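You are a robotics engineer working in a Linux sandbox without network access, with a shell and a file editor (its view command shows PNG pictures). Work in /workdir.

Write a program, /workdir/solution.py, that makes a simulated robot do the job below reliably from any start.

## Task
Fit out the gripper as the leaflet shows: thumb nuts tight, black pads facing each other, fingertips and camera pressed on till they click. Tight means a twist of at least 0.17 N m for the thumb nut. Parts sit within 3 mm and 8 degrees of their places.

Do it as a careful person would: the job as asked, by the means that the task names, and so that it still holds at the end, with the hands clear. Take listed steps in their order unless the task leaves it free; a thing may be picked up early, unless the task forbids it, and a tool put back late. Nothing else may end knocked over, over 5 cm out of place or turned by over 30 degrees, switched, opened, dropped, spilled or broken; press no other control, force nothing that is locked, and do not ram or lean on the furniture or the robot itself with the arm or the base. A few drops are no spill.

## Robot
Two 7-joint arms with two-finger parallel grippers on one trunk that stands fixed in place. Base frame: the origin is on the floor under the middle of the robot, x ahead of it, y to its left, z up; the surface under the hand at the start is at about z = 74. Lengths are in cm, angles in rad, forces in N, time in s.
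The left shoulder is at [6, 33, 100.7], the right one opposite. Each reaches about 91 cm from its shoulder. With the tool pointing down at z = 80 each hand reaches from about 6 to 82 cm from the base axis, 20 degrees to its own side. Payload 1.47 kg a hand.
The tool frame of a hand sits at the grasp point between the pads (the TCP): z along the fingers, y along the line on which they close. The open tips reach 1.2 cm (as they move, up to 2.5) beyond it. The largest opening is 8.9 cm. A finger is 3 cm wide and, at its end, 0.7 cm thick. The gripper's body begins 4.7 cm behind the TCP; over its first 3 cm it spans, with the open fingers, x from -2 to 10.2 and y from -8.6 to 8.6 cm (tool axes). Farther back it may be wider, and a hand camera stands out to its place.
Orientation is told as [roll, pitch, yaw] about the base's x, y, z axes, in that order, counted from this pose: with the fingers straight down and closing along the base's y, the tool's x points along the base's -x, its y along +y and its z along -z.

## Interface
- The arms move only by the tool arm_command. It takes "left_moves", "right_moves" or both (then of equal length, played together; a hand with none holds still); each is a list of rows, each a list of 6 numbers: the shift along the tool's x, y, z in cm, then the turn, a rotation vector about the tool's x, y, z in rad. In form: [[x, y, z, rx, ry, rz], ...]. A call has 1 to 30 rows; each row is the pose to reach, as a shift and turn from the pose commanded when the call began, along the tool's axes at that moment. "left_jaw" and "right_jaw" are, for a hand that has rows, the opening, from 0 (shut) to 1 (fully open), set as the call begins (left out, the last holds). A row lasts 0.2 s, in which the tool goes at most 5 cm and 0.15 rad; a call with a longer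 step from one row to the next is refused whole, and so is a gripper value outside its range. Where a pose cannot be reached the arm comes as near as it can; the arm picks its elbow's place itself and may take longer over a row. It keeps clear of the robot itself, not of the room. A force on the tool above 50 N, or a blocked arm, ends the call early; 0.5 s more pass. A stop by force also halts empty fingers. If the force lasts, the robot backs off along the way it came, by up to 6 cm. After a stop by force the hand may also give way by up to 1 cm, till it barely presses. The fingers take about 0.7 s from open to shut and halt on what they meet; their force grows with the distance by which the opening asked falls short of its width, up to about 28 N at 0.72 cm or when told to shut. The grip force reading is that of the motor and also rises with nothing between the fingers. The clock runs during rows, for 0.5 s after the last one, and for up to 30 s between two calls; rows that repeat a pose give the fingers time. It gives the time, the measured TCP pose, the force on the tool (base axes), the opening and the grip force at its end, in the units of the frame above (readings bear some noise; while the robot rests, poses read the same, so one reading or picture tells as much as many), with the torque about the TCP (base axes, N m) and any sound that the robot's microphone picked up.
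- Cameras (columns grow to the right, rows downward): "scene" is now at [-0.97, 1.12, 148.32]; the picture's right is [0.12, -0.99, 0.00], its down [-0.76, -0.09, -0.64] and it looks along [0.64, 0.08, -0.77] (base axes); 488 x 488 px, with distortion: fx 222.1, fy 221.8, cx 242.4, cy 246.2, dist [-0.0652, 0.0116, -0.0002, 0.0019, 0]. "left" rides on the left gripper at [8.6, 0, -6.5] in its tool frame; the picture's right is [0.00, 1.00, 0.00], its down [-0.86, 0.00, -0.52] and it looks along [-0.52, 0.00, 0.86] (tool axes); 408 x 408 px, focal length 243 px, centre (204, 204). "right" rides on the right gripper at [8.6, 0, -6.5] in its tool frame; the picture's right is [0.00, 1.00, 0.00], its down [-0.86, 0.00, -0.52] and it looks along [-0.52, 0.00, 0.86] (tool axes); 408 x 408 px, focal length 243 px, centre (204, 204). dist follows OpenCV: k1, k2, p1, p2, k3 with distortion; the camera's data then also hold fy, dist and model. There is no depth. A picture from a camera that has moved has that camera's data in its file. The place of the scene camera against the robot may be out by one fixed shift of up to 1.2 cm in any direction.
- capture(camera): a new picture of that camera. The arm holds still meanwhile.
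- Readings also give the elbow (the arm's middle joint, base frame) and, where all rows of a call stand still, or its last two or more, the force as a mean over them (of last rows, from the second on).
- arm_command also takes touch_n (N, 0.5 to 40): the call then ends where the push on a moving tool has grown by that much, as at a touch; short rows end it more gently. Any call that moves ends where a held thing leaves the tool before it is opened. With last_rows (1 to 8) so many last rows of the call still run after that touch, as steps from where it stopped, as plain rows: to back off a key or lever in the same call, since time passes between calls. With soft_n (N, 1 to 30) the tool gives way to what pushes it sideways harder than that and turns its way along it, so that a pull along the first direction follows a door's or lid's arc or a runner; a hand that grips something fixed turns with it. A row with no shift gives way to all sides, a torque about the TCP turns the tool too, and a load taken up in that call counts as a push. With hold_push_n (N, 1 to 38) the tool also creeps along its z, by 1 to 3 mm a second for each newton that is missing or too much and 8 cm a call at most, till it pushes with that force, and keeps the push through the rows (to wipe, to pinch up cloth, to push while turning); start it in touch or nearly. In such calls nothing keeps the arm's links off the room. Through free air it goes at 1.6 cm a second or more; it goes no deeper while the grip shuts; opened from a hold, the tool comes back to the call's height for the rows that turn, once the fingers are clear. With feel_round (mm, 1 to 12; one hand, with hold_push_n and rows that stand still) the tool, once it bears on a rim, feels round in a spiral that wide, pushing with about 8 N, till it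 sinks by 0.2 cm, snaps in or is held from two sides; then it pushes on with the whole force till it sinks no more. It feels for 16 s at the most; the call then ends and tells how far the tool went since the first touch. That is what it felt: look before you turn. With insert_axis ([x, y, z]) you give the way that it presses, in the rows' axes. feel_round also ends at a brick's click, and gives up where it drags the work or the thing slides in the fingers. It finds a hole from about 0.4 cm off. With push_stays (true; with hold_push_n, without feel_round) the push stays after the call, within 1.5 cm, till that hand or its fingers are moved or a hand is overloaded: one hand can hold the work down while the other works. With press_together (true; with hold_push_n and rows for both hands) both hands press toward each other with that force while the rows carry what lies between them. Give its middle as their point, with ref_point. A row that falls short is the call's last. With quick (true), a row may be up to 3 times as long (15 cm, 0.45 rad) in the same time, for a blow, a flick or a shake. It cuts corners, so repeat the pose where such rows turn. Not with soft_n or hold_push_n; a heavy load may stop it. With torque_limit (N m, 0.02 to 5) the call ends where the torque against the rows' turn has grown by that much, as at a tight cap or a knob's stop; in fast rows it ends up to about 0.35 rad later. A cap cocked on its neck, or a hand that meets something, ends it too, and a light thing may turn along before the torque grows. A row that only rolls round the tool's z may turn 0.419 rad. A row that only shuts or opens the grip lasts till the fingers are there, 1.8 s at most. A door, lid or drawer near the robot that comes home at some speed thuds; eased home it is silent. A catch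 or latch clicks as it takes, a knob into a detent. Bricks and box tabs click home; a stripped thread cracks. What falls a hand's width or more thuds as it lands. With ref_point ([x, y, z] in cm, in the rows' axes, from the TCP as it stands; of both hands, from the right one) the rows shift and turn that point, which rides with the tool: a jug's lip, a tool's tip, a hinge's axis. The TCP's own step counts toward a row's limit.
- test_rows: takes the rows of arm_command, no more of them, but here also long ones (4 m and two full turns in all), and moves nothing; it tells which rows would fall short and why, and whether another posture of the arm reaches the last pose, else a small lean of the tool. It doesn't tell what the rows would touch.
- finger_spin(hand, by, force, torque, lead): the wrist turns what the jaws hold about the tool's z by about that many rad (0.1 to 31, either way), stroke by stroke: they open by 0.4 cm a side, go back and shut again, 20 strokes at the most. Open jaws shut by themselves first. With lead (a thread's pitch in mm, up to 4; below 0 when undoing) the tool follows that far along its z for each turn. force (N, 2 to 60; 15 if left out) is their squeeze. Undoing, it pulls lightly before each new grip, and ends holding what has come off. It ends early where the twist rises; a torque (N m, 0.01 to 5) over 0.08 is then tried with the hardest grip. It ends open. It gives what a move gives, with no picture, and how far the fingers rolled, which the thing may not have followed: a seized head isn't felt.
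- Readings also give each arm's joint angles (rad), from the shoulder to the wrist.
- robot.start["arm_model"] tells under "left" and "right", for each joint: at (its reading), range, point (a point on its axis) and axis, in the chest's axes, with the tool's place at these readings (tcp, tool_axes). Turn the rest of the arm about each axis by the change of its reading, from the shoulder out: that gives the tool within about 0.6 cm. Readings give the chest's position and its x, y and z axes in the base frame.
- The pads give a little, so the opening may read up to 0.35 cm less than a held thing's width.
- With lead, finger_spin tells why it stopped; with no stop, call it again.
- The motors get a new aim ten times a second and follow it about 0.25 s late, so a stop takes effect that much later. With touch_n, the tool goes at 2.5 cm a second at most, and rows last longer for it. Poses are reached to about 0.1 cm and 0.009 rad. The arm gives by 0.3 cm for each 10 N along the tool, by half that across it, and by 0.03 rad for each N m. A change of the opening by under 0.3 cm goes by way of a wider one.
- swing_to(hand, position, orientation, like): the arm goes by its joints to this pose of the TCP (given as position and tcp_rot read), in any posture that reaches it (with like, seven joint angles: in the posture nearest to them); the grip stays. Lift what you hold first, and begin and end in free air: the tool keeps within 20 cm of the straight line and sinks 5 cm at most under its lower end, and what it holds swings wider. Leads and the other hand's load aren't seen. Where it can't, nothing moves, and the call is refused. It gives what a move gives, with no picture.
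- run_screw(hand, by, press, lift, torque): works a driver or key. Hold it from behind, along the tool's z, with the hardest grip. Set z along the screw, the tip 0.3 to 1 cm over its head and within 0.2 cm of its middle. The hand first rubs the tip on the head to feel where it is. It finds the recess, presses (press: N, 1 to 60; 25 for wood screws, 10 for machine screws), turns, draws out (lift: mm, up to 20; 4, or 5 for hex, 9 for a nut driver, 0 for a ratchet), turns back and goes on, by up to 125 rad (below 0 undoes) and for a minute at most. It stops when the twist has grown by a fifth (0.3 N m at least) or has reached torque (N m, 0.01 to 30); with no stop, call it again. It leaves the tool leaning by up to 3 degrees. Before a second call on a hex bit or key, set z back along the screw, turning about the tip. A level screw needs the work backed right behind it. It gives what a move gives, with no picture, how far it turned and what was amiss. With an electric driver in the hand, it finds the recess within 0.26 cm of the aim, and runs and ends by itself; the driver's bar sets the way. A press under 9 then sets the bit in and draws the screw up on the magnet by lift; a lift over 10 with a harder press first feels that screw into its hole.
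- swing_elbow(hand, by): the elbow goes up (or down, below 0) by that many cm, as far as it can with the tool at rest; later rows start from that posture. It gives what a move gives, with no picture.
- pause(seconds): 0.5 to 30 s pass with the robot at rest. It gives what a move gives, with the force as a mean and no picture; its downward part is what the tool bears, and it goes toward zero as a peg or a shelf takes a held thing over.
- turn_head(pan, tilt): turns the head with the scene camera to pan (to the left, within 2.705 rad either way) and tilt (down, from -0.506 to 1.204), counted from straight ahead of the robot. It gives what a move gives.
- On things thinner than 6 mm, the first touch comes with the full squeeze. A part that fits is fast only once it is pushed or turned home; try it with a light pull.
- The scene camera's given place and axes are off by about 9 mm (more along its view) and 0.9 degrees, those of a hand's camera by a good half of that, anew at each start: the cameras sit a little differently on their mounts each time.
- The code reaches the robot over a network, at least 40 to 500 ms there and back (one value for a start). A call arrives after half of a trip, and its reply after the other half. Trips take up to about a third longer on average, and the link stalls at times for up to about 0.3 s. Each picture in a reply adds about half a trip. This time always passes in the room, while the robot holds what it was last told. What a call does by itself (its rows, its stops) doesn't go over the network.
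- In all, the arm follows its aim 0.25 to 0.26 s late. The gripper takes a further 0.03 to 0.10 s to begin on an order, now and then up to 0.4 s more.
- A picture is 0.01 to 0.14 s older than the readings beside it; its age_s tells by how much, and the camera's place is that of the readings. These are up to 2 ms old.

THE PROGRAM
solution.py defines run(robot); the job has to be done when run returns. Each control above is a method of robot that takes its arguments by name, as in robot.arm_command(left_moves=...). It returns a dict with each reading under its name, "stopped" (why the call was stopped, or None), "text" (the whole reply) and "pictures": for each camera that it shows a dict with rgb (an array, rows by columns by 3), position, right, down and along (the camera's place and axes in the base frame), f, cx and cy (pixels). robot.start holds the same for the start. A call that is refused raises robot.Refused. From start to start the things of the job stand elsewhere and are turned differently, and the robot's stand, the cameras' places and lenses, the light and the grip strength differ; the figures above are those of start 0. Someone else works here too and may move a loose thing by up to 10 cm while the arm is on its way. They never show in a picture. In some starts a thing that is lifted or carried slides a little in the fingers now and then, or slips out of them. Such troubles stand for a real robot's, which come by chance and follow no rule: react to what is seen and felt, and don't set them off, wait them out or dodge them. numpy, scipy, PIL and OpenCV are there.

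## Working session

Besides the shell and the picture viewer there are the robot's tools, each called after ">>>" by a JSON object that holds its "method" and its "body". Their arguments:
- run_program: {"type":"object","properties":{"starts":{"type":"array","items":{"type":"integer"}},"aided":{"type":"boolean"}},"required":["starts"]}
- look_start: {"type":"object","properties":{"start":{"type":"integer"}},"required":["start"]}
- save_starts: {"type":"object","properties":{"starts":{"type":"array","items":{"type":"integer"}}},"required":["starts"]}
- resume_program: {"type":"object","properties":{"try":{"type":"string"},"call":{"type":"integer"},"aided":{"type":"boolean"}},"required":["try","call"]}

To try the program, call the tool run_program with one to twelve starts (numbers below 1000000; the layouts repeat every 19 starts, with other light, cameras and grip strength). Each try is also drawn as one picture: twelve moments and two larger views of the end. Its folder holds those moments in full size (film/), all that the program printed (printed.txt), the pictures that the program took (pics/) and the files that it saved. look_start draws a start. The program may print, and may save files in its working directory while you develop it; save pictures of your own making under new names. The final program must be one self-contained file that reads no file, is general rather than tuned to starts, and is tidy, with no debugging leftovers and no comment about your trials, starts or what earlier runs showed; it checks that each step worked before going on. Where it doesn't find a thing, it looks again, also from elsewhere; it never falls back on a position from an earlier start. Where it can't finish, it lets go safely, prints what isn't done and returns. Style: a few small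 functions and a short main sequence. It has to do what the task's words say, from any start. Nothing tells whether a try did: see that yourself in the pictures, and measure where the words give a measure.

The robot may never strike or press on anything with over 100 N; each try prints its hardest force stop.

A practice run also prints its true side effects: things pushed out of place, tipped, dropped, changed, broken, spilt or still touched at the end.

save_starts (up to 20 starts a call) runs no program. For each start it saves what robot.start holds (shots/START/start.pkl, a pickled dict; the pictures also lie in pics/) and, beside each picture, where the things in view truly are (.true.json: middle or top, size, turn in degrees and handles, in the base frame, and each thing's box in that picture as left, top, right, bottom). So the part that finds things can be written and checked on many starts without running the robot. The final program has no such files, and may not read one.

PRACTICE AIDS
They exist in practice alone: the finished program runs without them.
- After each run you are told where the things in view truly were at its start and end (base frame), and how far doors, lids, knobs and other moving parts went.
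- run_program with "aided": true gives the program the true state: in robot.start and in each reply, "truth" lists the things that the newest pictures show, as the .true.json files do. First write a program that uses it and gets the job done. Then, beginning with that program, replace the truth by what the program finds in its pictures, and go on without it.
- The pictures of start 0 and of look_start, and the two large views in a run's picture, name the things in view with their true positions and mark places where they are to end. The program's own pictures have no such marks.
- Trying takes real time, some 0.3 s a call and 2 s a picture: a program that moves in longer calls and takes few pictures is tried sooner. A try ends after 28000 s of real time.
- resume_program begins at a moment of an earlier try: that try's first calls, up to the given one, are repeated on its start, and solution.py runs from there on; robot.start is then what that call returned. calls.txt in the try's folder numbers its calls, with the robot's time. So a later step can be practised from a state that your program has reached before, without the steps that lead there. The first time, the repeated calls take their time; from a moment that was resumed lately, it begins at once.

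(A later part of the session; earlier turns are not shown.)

```bash
cd /workdir/dev; cat geo.py mot.py hand0.py e3.py
```

```text
import cv2
import numpy as np
from scipy.spatial.transform import Rotation


def pose(p=(0, 0, 0), turn=(0, 0, 0)):
    """4x4 pose from a position and a rotation vector."""
    T = np.eye(4)
    T[:3, :3] = cv2.Rodrigues(np.asarray(turn, float))[0]
    T[:3, 3] = p
    return T


def flat(x, y, z, yaw=0.0):
    return pose((x, y, z), (0, 0, yaw))


def inv(T):
    return np.linalg.inv(T)


def apply(T, points):
    return np.asarray(points) @ T[:3, :3].T + T[:3, 3]


def turn_of(T):
    return Rotation.from_matrix(T[:3, :3]).as_rotvec()


def yaw_of(T):
    return np.arctan2(T[1, 0], T[0, 0])


def wrap(angle):
    return (angle + np.pi) % (2 * np.pi) - np.pi


def unit(v):
    return v / (np.linalg.norm(v, axis=-1, keepdims=True) + 1e-12)


class Box:
    def __init__(self, x, y, z, bevel=0.0, seen=True):
        self.lo, self.hi = np.array([x, y, z], float).T
        self.bevel, self.seen = bevel, seen

    def distance(self, P):
        q = np.maximum(self.lo - P, P - self.hi)
        return np.linalg.norm(np.maximum(q, 0), axis=-1) + np.minimum(q.max(-1), 0)

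    def hides(self, P, eye, shrink):
        ray = eye - P + 1e-9
        a, b = (self.lo + shrink - P) / ray, (self.hi - shrink - P) / ray
        near, far = np.minimum(a, b).max(-1), np.maximum(a, b).min(-1)
        return (near < far) & (far > 0) & (near < 1) & (self.hi - self.lo > 2 * shrink).all()

    def edges(self, eye, gap):
        r = self.bevel
        for k in range(3):
            i, j = (k + 1) % 3, (k + 2) % 3
            n = int((self.hi[k] - self.lo[k] - 2 * r) / gap + 0.37)
            for si in (-1, 1):
                for sj in (-1, 1):
                    corner = np.zeros(3)
                    corner[i] = self.hi[i] if si > 0 else self.lo[i]
                    corner[j] = self.hi[j] if sj > 0 else self.lo[j]
                    facing = int(si * (eye[i] - corner[i]) > 0) + int(sj * (eye[j] - corner[j]) > 0)
                    if n < 1 or facing == 0 or (facing == 2 and r > 0.15):
                        continue
                    along, out = np.eye(3)[k], np.eye(3)[i] * si + np.eye(3)[j] * sj
                    side = unit(out if facing == 2 else np.cross(along, eye - corner))
                    P = np.tile(corner + r * (side * np.sign(side @ out) - out), (n, 1))
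                    P[:, k] = self.lo[k] + r + (np.arange(n) + 0.5) / n * (self.hi[k] - self.lo[k] - 2 * r)
                    yield P, np.tile(along, (n, 1))


class Rod:
    """Upright cylinder; with no height it is a ring drawn on a face."""

    def __init__(self, x, y, r, z, bevel=0.0, seen=True):
        self.lo, self.hi = np.array([x - r, y - r, z[0]], float), np.array([x + r, y + r, z[1]], float)
        self.xy, self.r, self.bevel, self.seen = np.array([x, y], float), r, bevel, seen

    def distance(self, P):
        q = np.stack([np.linalg.norm(P[..., :2] - self.xy, axis=-1) - self.r,
                      np.maximum(self.lo[2] - P[..., 2], P[..., 2] - self.hi[2])], -1)
        return np.linalg.norm(np.maximum(q, 0), axis=-1) + np.minimum(q.max(-1), 0)

    def hides(self, P, eye, shrink):
        ray = eye - P + 1e-9
        a, b = (self.lo[2] + shrink - P[:, 2]) / ray[:, 2], (self.hi[2] - shrink - P[:, 2]) / ray[:, 2]
        near, far = np.maximum(np.minimum(a, b), 0), np.minimum(np.maximum(a, b), 1)
        off = P[:, :2] - self.xy
        t = np.clip(-(off * ray[:, :2]).sum(1) / (ray[:, :2] ** 2).sum(1), near, far)
        miss = np.linalg.norm(off + t[:, None] * ray[:, :2], axis=1)
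        return (near < far) & (miss < self.r - shrink) & (self.hi[2] - self.lo[2] > 2 * shrink)

    def edges(self, eye, gap):
        n = max(8, int(2 * np.pi * self.r / gap))
        a = np.arange(n) * 2 * np.pi / n
        out = np.c_[np.cos(a), np.sin(a), np.zeros(n)]
        along = np.c_[-np.sin(a), np.cos(a), np.zeros(n)]
        height = self.hi[2] - self.lo[2]
        for z, up in [(self.hi[2], 1), (self.lo[2], -1)][:2 if height else 1]:
            P = np.r_[self.xy, z] + self.r * out
            both = out + [0, 0, up]
            side = unit(np.cross(along, eye - P))
            side *= np.sign((side * both).sum(1))[:, None]
            crease = (((eye - P) * out).sum(1) > 0) & (up * (eye[2] - z) > 0)
            side[crease] = unit(both[crease])
            yield P + self.bevel * (side - both), along
        n = int((height - 2 * self.bevel) / gap + 0.37)
        away = eye[:2] - self.xy
        if n > 0 and np.linalg.norm(away) > self.r:
            for sign in (-1, 1):
                a = np.arctan2(away[1], away[0]) + sign * np.arccos(self.r / np.linalg.norm(away))
                P = np.tile(np.r_[self.xy + self.r * np.array([np.cos(a), np.sin(a)]), 0], (n, 1))
                P[:, 2] = self.lo[2] + self.bevel + (np.arange(n) + 0.5) / n * (height - 2 * self.bevel)
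                yield P, np.tile([0.0, 0, 1], (n, 1))


def hidden(solids, P, eye, margin=None):
    out = np.zeros(len(P), bool)
    for s in solids:
        out |= s.hides(P, eye, 0.02 + 0.45 * s.bevel if margin is None else -margin)
    return out


def outline(solids, eye, gap):
    """Points on the edges that can be seen from the eye, and the edges' directions."""
    points, tangents = [], []
    for s in solids:
        found = list(s.edges(eye, gap)) if s.seen else []
        if not found:
            continue
        P, D = np.vstack([f[0] for f in found]), np.vstack([f[1] for f in found])
        free = np.ones(len(P), bool)
        if s.hi[2] - s.lo[2] > 0.1:
            for other in solids:
                if other is not s and other.hi[2] - other.lo[2] > 0.1:
                    free &= other.distance(P) > 0.03 + s.bevel
        points.append(P[free])
        tangents.append(D[free])
    P, D = np.vstack(points), np.vstack(tangents)
    keep = ~hidden(solids, P, eye)
    return P[keep], D[keep]


def jaw_shape(width):
    """How far the finger ends reach beyond the TCP at this opening."""
    return 5.5 * np.sqrt(1 - ((width / 2 - 0.9) / 5.5) ** 2) - 2.99


def jaw_solids(width):
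    end, w = jaw_shape(width), width / 2
    solids = []
    for s in (-1, 1):
        for x, y, z in [(1.6, (0, 0.85), (end - 2, end)), (1.6, (0, 1.3), (end - 4, end - 2)),
                        (1.5, (0, 2.6), (end - 5, end - 4)), (1.5, (0, 3.6), (end - 8, end - 5))]:
            solids.append(Box((-x, x), sorted((s * (w + y[0]), s * (w + y[1]))), z))
    return solids + [Box((-2, 2.5), (-8.6, 8.6), (-14, -4.7))]


DOWN = np.diag([-1.0, 1.0, -1.0, 1.0])
UPPER_ARM, FOREARM, FOREARM_BEND = 29.77, 35.12, 0.2226
WRIST_OFFSET, WRIST_LENGTH = 7.6, 24.7
SHOULDER = {"left": np.array([6, 33, 100.7]), "right": np.array([6, -33, 100.7])}
SIDE = {"left": 1, "right": -1}


def posture(name, T):
    """For tool poses, with the elbow up: the reach to spare and the angle of the last joint."""
    axis = T[..., :3, 2]
    root = T[..., :3, 3] - WRIST_LENGTH * axis - SHOULDER[name]
    fore = unit(root * [1, 1, 0])
    for _ in range(4):
        out = unit(fore - (fore * axis).sum(-1, keepdims=True) * axis)
        wrist = root - WRIST_OFFSET * out
        span = np.linalg.norm(wrist, axis=-1)
        bend = np.arccos(np.clip((span ** 2 + FOREARM ** 2 - UPPER_ARM ** 2) / (2 * span * FOREARM), -1, 1))
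        rise = (np.arcsin(wrist[..., 2] / span) - bend + FOREARM_BEND)[..., None]
        fore = unit(wrist * [1, 1, 0]) * np.cos(rise) + np.sin(rise) * [0, 0, 1]
    roll = np.arctan2((T[..., :3, 1] * out).sum(-1), (T[..., :3, 0] * out).sum(-1))
    return UPPER_ARM + FOREARM - span, roll


def tool_pose(p, spin, lean=(0, 0)):
    """Tool pointing down, spun about the vertical, then leant by a level rotation vector."""
    return pose(p, (*lean, 0)) @ pose(turn=(0, 0, spin)) @ DOWN


def spin_and_lean(T):
    axis = np.cross([0, 0, -1], T[:3, 2])
    lean = unit(axis) * np.arctan2(np.linalg.norm(axis), -T[2, 2])
    return yaw_of(pose(turn=-lean) @ T @ DOWN), lean[:2]


class Hand:
    def __init__(self, robot, name):
        self.robot, self.name = robot, name
        self.read(robot.start)
        self.aim = self.at.copy()

    def read(self, reply):
        self.reply = reply
        self.at = pose(reply[self.name + "_position"]) @ DOWN
        self.at[:3, :3] = Rotation.from_euler("xyz", reply[self.name + "_tcp_rot"]).as_matrix() @ DOWN[:3, :3]
        self.width = reply[self.name + "_gripper_width"]
        self.force = np.array(reply[self.name + "_force"])
        self.joints = reply[self.name + "_joint angles"]

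    def send(self, poses, width=None, **options):
        for k in range(0, len(poses), 20):
            steps = [inv(self.aim) @ T for T in poses[k:k + 20]]
            options[self.name + "_moves"] = [[float(x) for x in np.r_[S[:3, 3], turn_of(S)]] for S in steps]
            if width is not None:
                options[self.name + "_jaw"] = float(np.clip(width / 8.89, 0, 1))
            self.read(self.robot.arm_command(**options))
            self.aim = poses[k:k + 20][-1]
            if self.reply["stopped"] or "out of reach" in self.reply["text"]:
                self.aim = self.at.copy()
                return False
        return True

    def go(self, T, step=4.0, **kw):
        ok=self.send(line(self.name, self.aim, T, step), **kw)
        if not ok: print('   !!', self.reply['stopped'], [l for l in self.reply['text'].split('\n') if 'reach' in l])
        return ok

    def settle(self, T, n=3):
        for _ in range(n):
            E = T @ inv(self.at)
            print('   err', (T[:3,3]-self.at[:3,3]).round(2), turn_of(E).round(4))
            self.send([E @ self.aim])
        print('   end', (T[:3,3]-self.at[:3,3]).round(2), turn_of(T @ inv(self.at)).round(4))


def line(name, A, B, step=4.0):
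    """Poses from A to B, spinning the way round that the last joint allows."""
    (spin_a, lean_a), (spin_b, lean_b) = spin_and_lean(A), spin_and_lean(B)
    roll = posture(name, B)[1] - posture(name, A)[1]
    spin = roll + wrap(spin_b - spin_a - roll)
    turn = abs(spin) + np.linalg.norm(lean_b - lean_a)
    n = int(max(np.linalg.norm(B[:3, 3] - A[:3, 3]) / step, turn / 0.14)) + 1
    return [tool_pose(A[:3, 3] + t * (B[:3, 3] - A[:3, 3]), spin_a + t * spin, lean_a + t * (lean_b - lean_a))
            for t in np.arange(1, n + 1) / n]


def view_pose(target, dist, spin, pitch):
    T = pose(turn=(0, 0, spin)) @ pose(turn=(0, 0.542 - pitch, 0)) @ DOWN
    T[:3, 3] = np.array(target) - T[:3, :3] @ (np.array([-.5158, 0, .8567]) * dist + [8.6, 0, -6.5])
    return T
def run(robot):
    np.set_printoptions(suppress=True,precision=3,linewidth=200)
    L=Hand(robot,'left')
    T=tool_pose([64,5,92],0.5); L.go(T)
    def show(tag):
        print(tag,'read-aim',L.at[:3,3]-L.aim[:3,3],turn_of(L.at@inv(L.aim)),'F',L.force,L.reply['left_torque'],L.reply['time'])
    show('first')
    for i in range(4): L.send([L.aim]); show('zero')
    L.read(robot.pause(seconds=1)); show('pause')
    for i in range(6): L.send([pose([0,.03,0])@L.aim]); show('y+.03')
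    for i in range(4): L.send([pose([0,-.1,0])@L.aim]); show('y-.1')
    for i in range(5): L.send([pose([0,0,-.5])@L.aim]); show('z-.5')
    for i in range(3): L.send([pose([0,0,-.5])@L.aim],touch_n=4); show('z-.5 touch')
    for i in range(3):
        L.send([pose([0,0,2])@L.aim]); show('z+2'); L.send([pose([0,0,-1])@L.aim,pose([0,0,-2])@L.aim,pose([0,0,-2])@L.aim,pose([0,0,-2])@L.aim]); show('z-2 hold')
    print(L.reply['truth'])
    r=robot.capture(camera='left'); print(r.keys(), r['text'], r.get('truth'))
```

```bash
cd /workdir/dev; cat off.py; cat mont.py crop.py; cat f6.py | head -80
```

```text
# offline helpers
import json,glob,sys,pickle
sys.path.insert(0,'/workdir/dev')
from geo import *
from scipy.ndimage import map_coordinates
MOUNT=np.eye(4); MOUNT[:3,:3]=np.array([[0,1,0],[-.8567,0,-.5158],[-.5158,0,.8567]]).T; MOUNT[:3,3]=[8.6,0,-6.5]
class V:
    def __init__(s,f,width=8.87):
        j=json.load(open(f[:-4]+'.json')); s.name=f; s.rgb=cv2.imread(f)[...,::-1].copy()
        s.nom=np.eye(4); s.nom[:3,:3]=Rotation.from_matrix(np.array([j['right'],j['down'],j['along']]).T).as_matrix(); s.nom[:3,3]=j['position']
        s.f=j['f']; s.c=np.array([j['cx'],j['cy']])-0.5; s.hand='left' if 'left' in f else 'right'; s.width=width
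        s.tool=s.nom@inv(MOUNT); s.cam=s.nom.copy()
        lab=cv2.cvtColor(s.rgb.astype(np.float32)/255,cv2.COLOR_RGB2Lab); s.lab=cv2.GaussianBlur(lab*np.float32([1,1.5,1.5]),(0,0),0.6)
    def project(s,P,cam=None,k=1):
        Q=apply(inv(s.cam if cam is None else cam),P); return Q[...,:2]/Q[...,2:]*s.f*k+s.c
def sample(img,uv):
    return cv2.remap(img,uv[...,0].astype(np.float32),uv[...,1].astype(np.float32),cv2.INTER_CUBIC,borderMode=cv2.BORDER_REPLICATE)
def measure(v,uv,nrm,reach):
    st=0.5; t=np.arange(-reach-1,reach+1.01,st); tan=nrm[:,::-1]*[-1,1]
    prof=sum(sample(v.lab,uv[:,None]+t[None,:,None]*nrm[:,None]+a*tan[:,None]) for a in (-1,0,1))/3
    g=np.linalg.norm(prof[:,2:]-prof[:,:-2],axis=2); t=t[1:-1]
    pk=(g[:,1:-1]>=g[:,:-2])&(g[:,1:-1]>g[:,2:])
    sc=np.where(pk,np.sqrt(g[:,1:-1])*np.exp(-.5*(t[1:-1]/(0.7*reach))**2),0)
    i=sc.argmax(1)+1; r=np.arange(len(i)); a,b,c=g[r,i-1],g[r,i],g[r,i+1]
    off=t[i]+st*np.clip(.5*(a-c)/(a-2*b+c-1e-9),-.5,.5)
    return off,np.where(sc.max(1)>0,b,0)
def draw(v,items,z=3,crop=None,rot=True):
    im=cv2.resize(v.rgb,None,fx=z,fy=z,interpolation=cv2.INTER_CUBIC); alluv=[]
    for solids,T in items:
        P,D=outline(solids,apply(inv(T),v.cam[:3,3]),0.15); uv=v.project(apply(T,P)); alluv.append(uv)
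        for u in (uv+.5)*z-.5:
            if np.abs(u).max()<1e4: cv2.circle(im,(int(round(u[0]*16)),int(round(u[1]*16))),10,(0,255,255),-1,cv2.LINE_AA,4)
    if crop:
        uv=np.vstack(alluv); c=(uv.min(0)+uv.max(0))/2*z
        im=cv2.getRectSubPix(im,(crop,crop),tuple(float(x) for x in np.clip(c,0,408*z)))
    return np.ascontiguousarray(im[::-1,::-1]) if rot else im
def save(ims,cols,f='/workdir/tmp/a.png'):
    ims=list(ims)
    while len(ims)%cols: ims.append(ims[0]*0)
    cv2.imwrite(f,np.vstack([np.hstack(ims[i:i+cols]) for i in range(0,len(ims),cols)])[...,::-1])
from scipy.optimize import least_squares
def joint(par,free,items,reaches,prior={},gap=0.25,verbose=True):
    """par: dict of values. items: list of (view, fn(par)->(solids,T), occluders fn). camera params are par[hand+str(i)]"""
    def cam(v,p): return v.nom@pose([p.get(v.hand+str(i),0) for i in range(3)],[p.get(v.hand+str(i),0) for i in range(3,6)])
    for reach in reaches:
        J=[];R=[];W=[]
        for v,fn in items:
            v.cam=cam(v,par); solids,T=fn(par); eye=apply(inv(T),v.cam[:3,3])
            P,D=outline(solids,eye,gap); Pw=apply(T,P)
            k=1+par.get('fk',0)
            ok=~hidden(jaw_solids(v.width),apply(inv(v.tool),Pw),apply(inv(v.tool),v.cam[:3,3]),0.25)
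            uv=v.project(Pw,k=k); ok&=(uv>6).all(1)&(uv<[402,385]).all(1)&(apply(inv(v.cam),Pw)[:,2]>2)
            if ok.sum()<5: continue
            P,D,uv=P[ok],D[ok],uv[ok]
            tn=unit(v.project(apply(T,P+0.01*D),k=k)-uv); nrm=tn[:,::-1]*[1,-1]
            off,g=measure(v,uv,nrm,reach)
            allP=np.vstack([e[0] for s in solids if s.seen for e in s.edges(eye,gap)])
            from scipy.spatial import cKDTree
            idx=cKDTree(allP).query(P)[1]
            j=np.zeros((len(P),len(free)))
            for c,n in enumerate(free):
                q=dict(par); q[n]=q.get(n,0)+1e-4; s2,T2=fn(q); P2=P
                if any(np.abs(a.lo-b.lo).max()+np.abs(a.hi-b.hi).max()+abs(a.bevel-b.bevel)>0 for a,b in zip(solids,s2)):
                    a2=np.vstack([e[0] for s in s2 if s.seen for e in s.edges(eye,gap)])
                    if len(a2)==len(allP): P2=a2[idx]
                j[:,c]=((v.project(apply(T2,P2),cam(v,q),1+q.get('fk',0))-uv)*nrm).sum(1)/1e-4
            J.append(j);R.append(off);W.append(np.clip((g-1)/6,0,1))
        J=np.vstack(J);R=np.concatenate(R);W=np.concatenate(W); x=np.zeros(len(free))
        Pr=np.array([1/prior[n][1]**2 if n in prior else 1e-1 for n in free]); x0=np.array([prior[n][0]-par.get(n,0) if n in prior else 0 for n in free])
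        for it in range(10):
            e=R-J@x; w=W/(1+(e/(0.15*reach+0.05))**2)**2/0.5**2
            H=J.T@(J*w[:,None])+np.diag(Pr); x=np.linalg.solve(H,J.T@(w*R)+Pr*x0)
        for n,d in zip(free,x): par[n]=par.get(n,0)+d
    sd=np.sqrt(np.diag(np.linalg.inv(H)))
    for v,fn in items: v.cam=cam(v,par)
    if verbose:
        print('n',len(e),'median |e|',np.median(np.abs(e[W>.5])).round(3),'inl',(np.abs(e[W>.5])<.5).mean().round(2))
        print('  '.join(f'{n}={par[n]:.4f}({s:.3f})' for n,s in zip(free,sd)))
    return par
import cv2,glob,numpy as np,sys
# usage: mont.py dir cols scale [idx...]
d=sys.argv[1]; cols=int(sys.argv[2]); sc=float(sys.argv[3])
fs=[f for f in sorted(glob.glob(d+'/pics/*.png')) if 'scene' not in f and '/000_' not in f]
if len(sys.argv)>4: fs=[fs[int(i)] for i in sys.argv[4:]]
ims=[]
for f in fs:
    im=cv2.resize(np.ascontiguousarray(cv2.imread(f)[::-1,::-1]),None,fx=sc,fy=sc,interpolation=cv2.INTER_CUBIC)
    cv2.putText(im,f.split('/')[-1][:-4],(5,im.shape[0]-8),0,0.5,(0,255,255),1); ims.append(im)
while len(ims)%cols: ims.append(ims[0]*0)
cv2.imwrite('tmp/a.png',np.vstack([np.hstack(ims[i:i+cols]) for i in range(0,len(ims),cols)]))
import cv2,numpy as np,sys
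# crop.py cols size zoom file:u:v ...   (u,v in the 180-rotated picture)
cols=int(sys.argv[1]); S=int(sys.argv[2]); z=float(sys.argv[3]); ims=[]
for a in sys.argv[4:]:
    f,u,v=a.split(':'); im=np.ascontiguousarray(cv2.imread(f)[::-1,::-1])
    c=cv2.getRectSubPix(im,(S,S),(int(u)+.5,int(v)+.5)); ims.append(cv2.resize(c,None,fx=z,fy=z,interpolation=cv2.INTER_CUBIC))
while len(ims)%cols: ims.append(ims[0]*0)
cv2.imwrite('tmp/a.png',np.vstack([np.hstack(ims[i:i+cols]) for i in range(0,len(ims),cols)]))
from off import *
exec(open('mot.py').read())
p=pickle.load(open('/workdir/tmp/par3.pkl','rb')); ims=[]
for n,spin,ax in (('028',4.71,1),('032',4.71,1),('018',3.14,0)):
    v=V(f'/workdir/runs/006_start16/pics/{n}_right.png'); v.cam=v.nom@pose([p['right%d'%i] for i in range(3)],[p['right%d'%i] for i in range(3,6)])
    T=tool_pose([48.1,11.9,88],spin); s=30
    a,z=np.meshgrid(np.arange(-10,10,1/s) if ax else np.arange(-8,12,1/s),np.arange(-22,4,1/s)); P=np.zeros(a.shape+(3,)); P[...,ax]=a; P[...,2]=z
    im=sample(((v.rgb/255.)**.6*255).astype(np.uint8),v.project(apply(T,P)))
    for k in range(0,21): im[:,min(k*s,im.shape[1]-1)]=im[:,min(k*s,im.shape[1]-1)]*.6+np.array([0,100,100] if k!=(10 if ax else 8) else [100,0,0])
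    for k in range(0,26): im[k*s]=im[k*s]*.6+np.array([0,100,100] if k!=22 else [100,0,0])
    ims.append(im)
save(ims,3)
```

```bash
cd /workdir; python3 -c "
import cv2,numpy as np
ims=[]
for s in (0,2,5,8,12,18):
    im=cv2.imread(f'shots/{s}/pics/000_scene.png')[60:330,60:430]
    ims.append(cv2.resize(im,None,fx=1.4,fy=1.4,interpolation=cv2.INTER_CUBIC))
cv2.imwrite('tmp/a.png',np.vstack([np.hstack(ims[:3]),np.hstack(ims[3:])]))
ims=[]
for s in (0,2,5,8):
    for c in ('left','right'):
        ims.append(np.ascontiguousarray(cv2.imread(f'shots/{s}/pics/000_{c}.png')[::-1,::-1]))
cv2.imwrite('tmp/b.png',np.vstack([np.hstack(ims[:4]),np.hstack(ims[4:])]))
"; ls runs/005_start16 runs/005_start16/pics | head -60
```

```text
runs/005_start16:
calls.txt
film
film.png
pics
printed.txt
solution.py

runs/005_start16/pics:
000_left.json
000_left.png
000_right.json
000_right.png
000_scene.json
000_scene.png
002_left.json
002_left.png
004_left.json
004_left.png
007_left.json
007_left.png
009_left.json
009_left.png
012_left.json
012_left.png
014_left.json
014_left.png
018_left.json
018_left.png
020_left.json
020_left.png
023_left.json
023_left.png
025_left.json
025_left.png
028_left.json
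028_left.png
031_left.json
031_left.png
034_left.json
034_left.png
036_left.json
036_left.png
039_left.json
039_left.png
041_left.json
041_left.png
045_left.json
045_left.png
050_left.json
050_left.png
055_right.json
055_right.png
058_right.json
058_right.png
060_right.json
060_right.png
064_right.json
064_right.png
070_right.json
```

View /workdir/tmp/a.png

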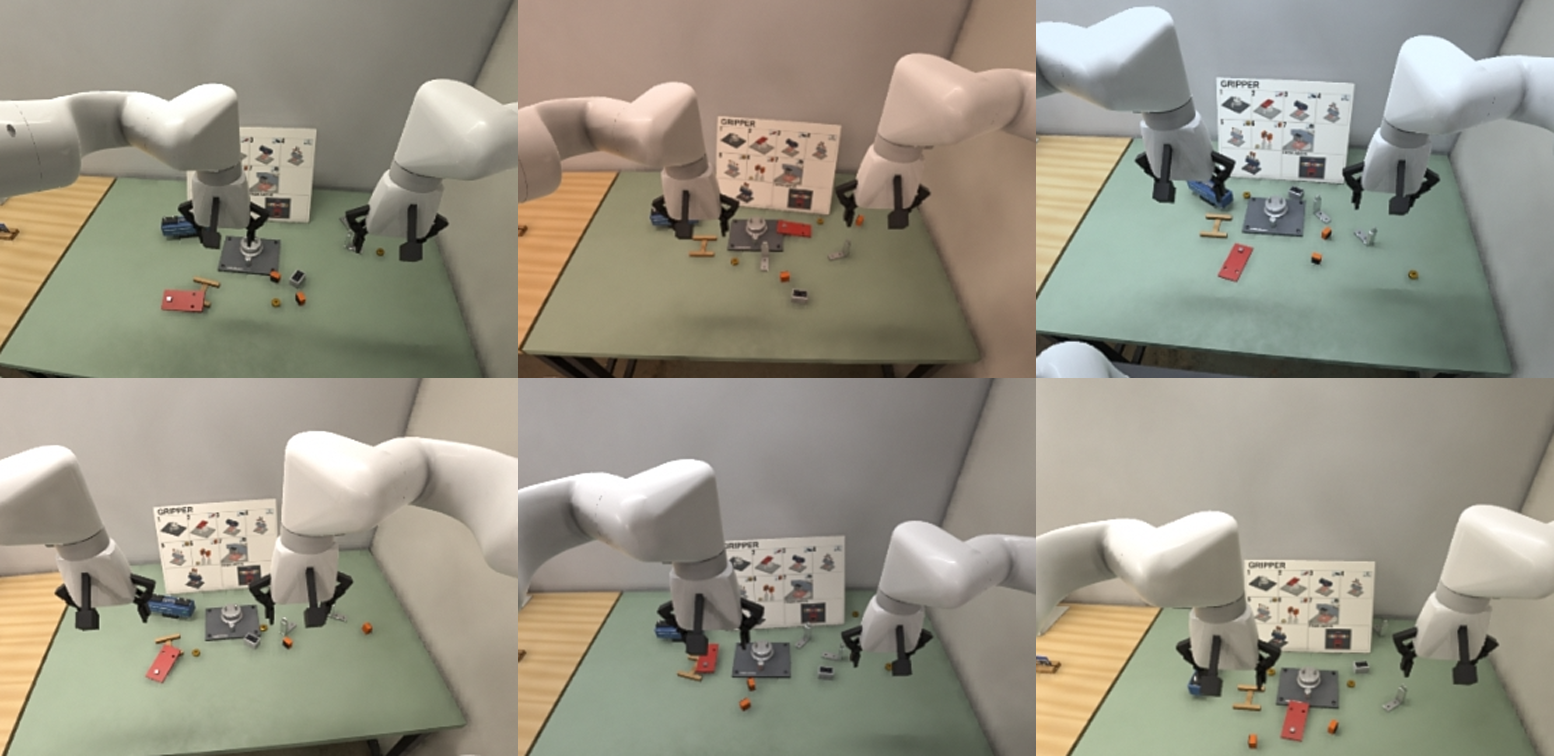

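View /workdir/tmp/b.png

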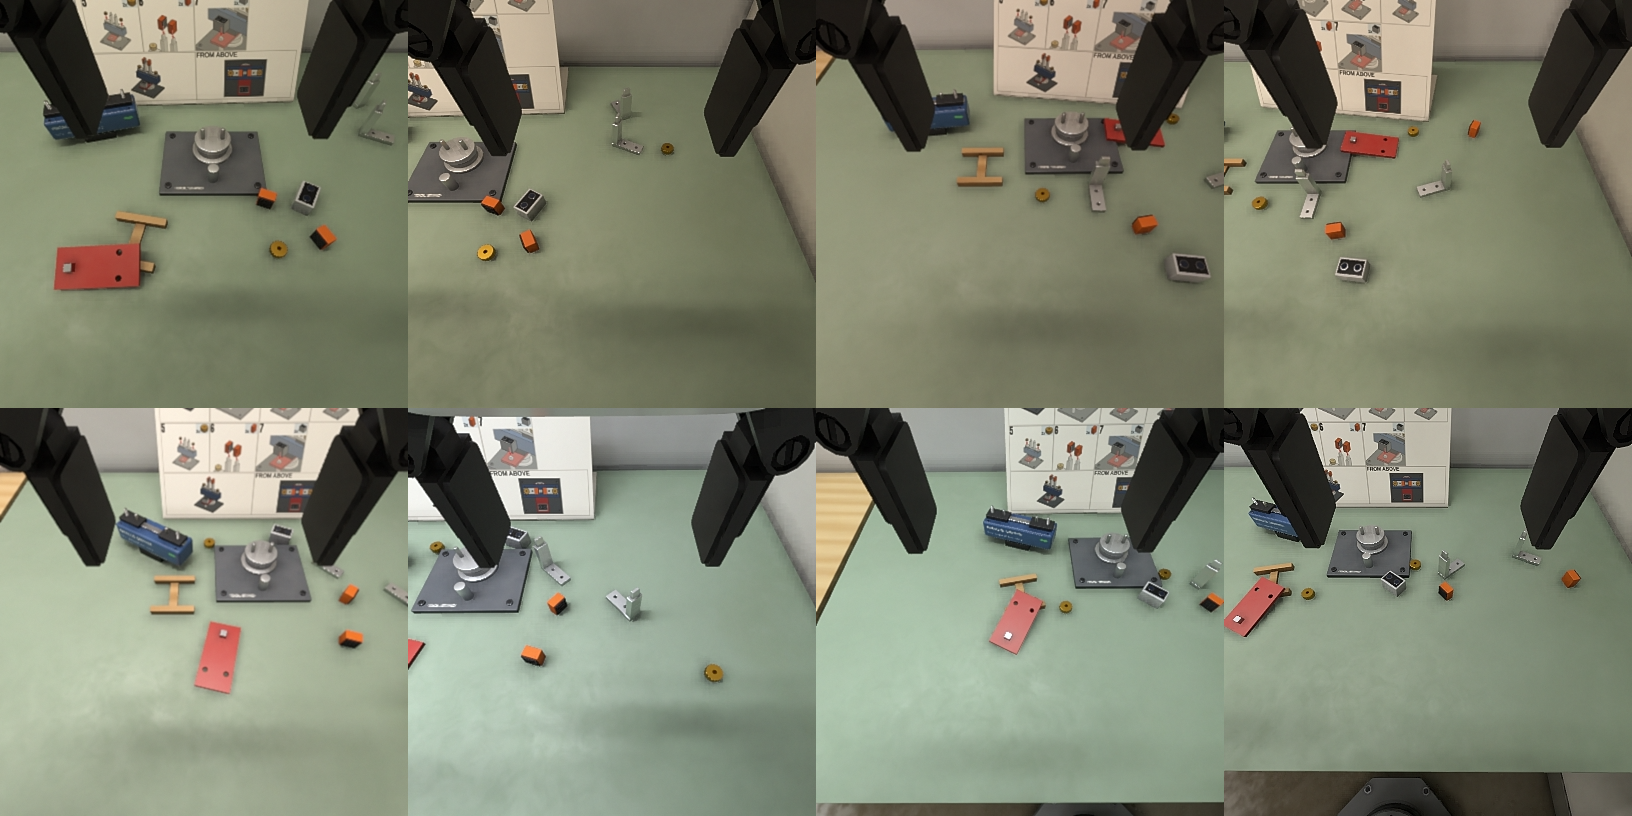

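```bash
cd /workdir; cat shots/18/pics/000_scene.true.json | python3 -c "
import json,sys
d=json.load(sys.stdin)
print(type(d))
for t in (d if isinstance(d,list) else d.get('things',d)): print(t)
" | cut -c1-260; python3 -c "
import pickle
s=pickle.load(open('/workdir/tmp/stands.pkl','rb')); print(s if len(str(s))<1500 else str(s)[:1500])
d=pickle.load(open('/workdir/shots/0/start.pkl','rb')); print(d.keys()); print({k:(v if k!='rgb' else v.shape) for k,v in d['pictures']['scene'].items()}); print({k:(v if k!='rgb' else v.shape) for k,v in d['pictures']['left'].items()})
"; cat runs/007_start16/calls.txt | head -5 | cut -c1-200
```

```text
<class 'dict'>
{'name': 'camera plate', 'centre': [52.0, 4.4, 75.3], 'size': [5.6, 11.6, 1.6], 'yaw': -97.0, 'tilt': 5, 'foot_top_z': [74.0, 76.7], 'box': [234, 290, 255, 320]}
{'name': 'gripper body', 'centre': [65.2, 32.9, 78.1], 'size': [16.0, 5.0, 8.3], 'yaw': -4.0, 'tilt': 0, 'foot_top_z': [74.0, 82.3], 'box': [168, 268, 190, 287]}
{'name': 'gripper finger', 'centre': [93.5, -22.8, 77.6], 'size': [6.2, 2.2, 7.3], 'yaw': 20.0, 'tilt': 0, 'foot_top_z': [74.0, 81.3], 'box': [301, 233, 312, 245]}
{'name': 'gripper finger', 'centre': [60.1, -23.1, 77.6], 'size': [6.2, 2.2, 7.3], 'yaw': 127.0, 'tilt': 0, 'foot_top_z': [74.0, 81.3], 'box': [307, 278, 325, 299]}
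{'name': 'thumb nut', 'centre': [69.3, 13.3, 74.7], 'size': [2.4, 2.4, 1.4], 'yaw': 101.0, 'tilt': 0, 'foot_top_z': [74.0, 75.4], 'box': [225, 268, 231, 273]}
{'name': 'fingertip', 'centre': [44.0, 14.8, 75.4], 'size': [1.9, 2.6, 2.8], 'yaw': -84.0, 'tilt': 0, 'foot_top_z': [74.0, 76.8], 'box': [211, 315, 218, 325]}
{'name': 'thumb nut', 'centre': [66.5, -11.4, 74.7], 'size': [2.4, 2.4, 1.4], 'yaw': 128.0, 'tilt': 0, 'foot_top_z': [74.0, 75.4], 'box': [282, 276, 288, 281]}
{'name': 'fingertip', 'centre': [50.2, -5.8, 75.4], 'size': [1.9, 2.6, 2.8], 'yaw': 66.0, 'tilt': 0, 'foot_top_z': [74.0, 76.8], 'box': [268, 304, 276, 315]}
{'name': 'wrist camera', 'centre': [73.3, -14.7, 75.4], 'size': [4.4, 3.0, 2.8], 'yaw': -80.0, 'tilt': 0, 'foot_top_z': [74.0, 76.8], 'box': [286, 262, 298, 271]}
{'name': 'plate rest', 'centre': [58.8, 18.5, 74.7], 'size': [8.0, 8.2, 1.4], 'yaw': -90.0, 'tilt': 0, 'foot_top_z': [74.0, 75.4], 'box': [200, 279, 224, 298]}
{0: {'x': np.float64(67.83743494975883), 'y': np.float64(11.505321581985454), 'yaw': np.float64(0.0006264380387309976)}, 1: {'x': np.float64(67.32902110191719), 'y': np.float64(10.836213015636316), 'yaw': np.float64(0.014117267616652216)}, 2: {'x': np.float64(71.94138141334903), 'y': np.float64(6.042910749705402), 'yaw': np.float64(0.006451598561204111)}, 3: {'x': np.float64(67.9083196843212), 'y': np.float64(6.792778173315419), 'yaw': np.float64(0.003531756191140451)}, 4: {'x': np.float64(66.60936081394131), 'y': np.float64(11.910866781689446), 'yaw': np.float64(0.008315104135100204)}, 5: {'x': np.float64(66.25225461863958), 'y': np.float64(11.475786420509214), 'yaw': np.float64(0.008035256927439272)}, 6: {'x': np.float64(66.54058542085487), 'y': np.float64(6.8250388189299915), 'yaw': np.float64(0.0003415748433102816)}, 7: {'x':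 np.float64(66.49488936228896), 'y': np.float64(11.223848428641716), 'yaw': np.float64(-0.0010044719961793261)}, 8: {'x': np.float64(72.25700110195106), 'y': np.float64(1.4782421566270607), 'yaw': np.float64(-0.01260614319608659)}, 9: {'x': np.float64(66.5961622615243), 'y': np.float64(2.0558638530402464), 'yaw': np.float64(-0.010353174208756848)}, 10: {'x': np.float64(66.2525831535756), 'y': np.float64(1.344580574076861), 'yaw': np.float64(-0.005915783195432965)}, 11: {'x': np.float64(66.40418412137275), 'y': np.float64(10.507419353194246), 'yaw': np.float64(-0.006653502511714383)}, 12: {'x': np.float64(66.92954268004355), 'y': np.float64(6.711245949
dict_keys(['stopped', 'text', 'time', 'left_position', 'left_tcp_rot', 'left_force', 'left_torque', 'left_gripper_width', 'left_finger_force', 'left_joint angles', 'left_elbow', 'right_position', 'right_tcp_rot', 'right_force', 'right_torque', 'right_gripper_width', 'right_finger_force', 'right_joint angles', 'right_elbow', 'chest position', 'chest axes', 'head pan, tilt', 'pictures', 'arm_model'])
{'position': array([ -0.97,   1.12, 148.32]), 'right': array([ 0.1202, -0.9927,  0.    ]), 'down': array([-0.7598, -0.092 , -0.6436]), 'along': array([ 0.6389,  0.0774, -0.7654]), 'f': 222.1, 'cx': 242.4, 'cy': 246.2, 'fy': 221.8, 'dist': array([-0.0652,  0.0116, -0.0002,  0.0019,  0.    ]), 'model': 'radial', 'age_s': 0.034, 'rgb': (488, 488, 3)}
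{'position': array([ 35.77,  13.03, 108.85]), 'right': array([ 1.0e-04,  1.0e+00, -1.9e-03]), 'down': array([0.8567, 0.0009, 0.5158]), 'along': array([ 0.5158, -0.0017, -0.8567]), 'f': 242.7, 'cx': 204.0, 'cy': 204.0, 'age_s': 0.026, 'rgb': (408, 408, 3)}
1 2.7 s arm_command
2 4.2 s arm_command
3 5.0 s arm_command
4 5.8 s arm_command
5 6.6 s arm_command
```

```bash
cd /workdir; python3 dev/mont.py runs/005_start16 4 1.0 0 2 4 6 8 10 12 14 | head; cp tmp/a.png tmp/b.png; ls runs/006_start16/pics/*.png | xargs -n1 basename | tr '\n' ' '
```

```text
000_left.png 000_right.png 000_scene.png 012_right.png 013_left.png 015_right.png 016_left.png 018_right.png 019_left.png 021_right.png 023_left.png 028_right.png 030_right.png 032_right.png 034_right.png 045_right.png 047_right.png 050_right.png 052_right.png 055_right.png 057_right.png 065_right.png 067_right.png 070_right.png 072_right.png 075_right.png 079_right.png 082_right.png 084_right.png 087_right.png 089_right.png 094_right.png 096_right.png 103_right.png 107_right.png 110_right.png 113_right.png 115_right.png 117_right.png 120_right.png 127_right.png 
```

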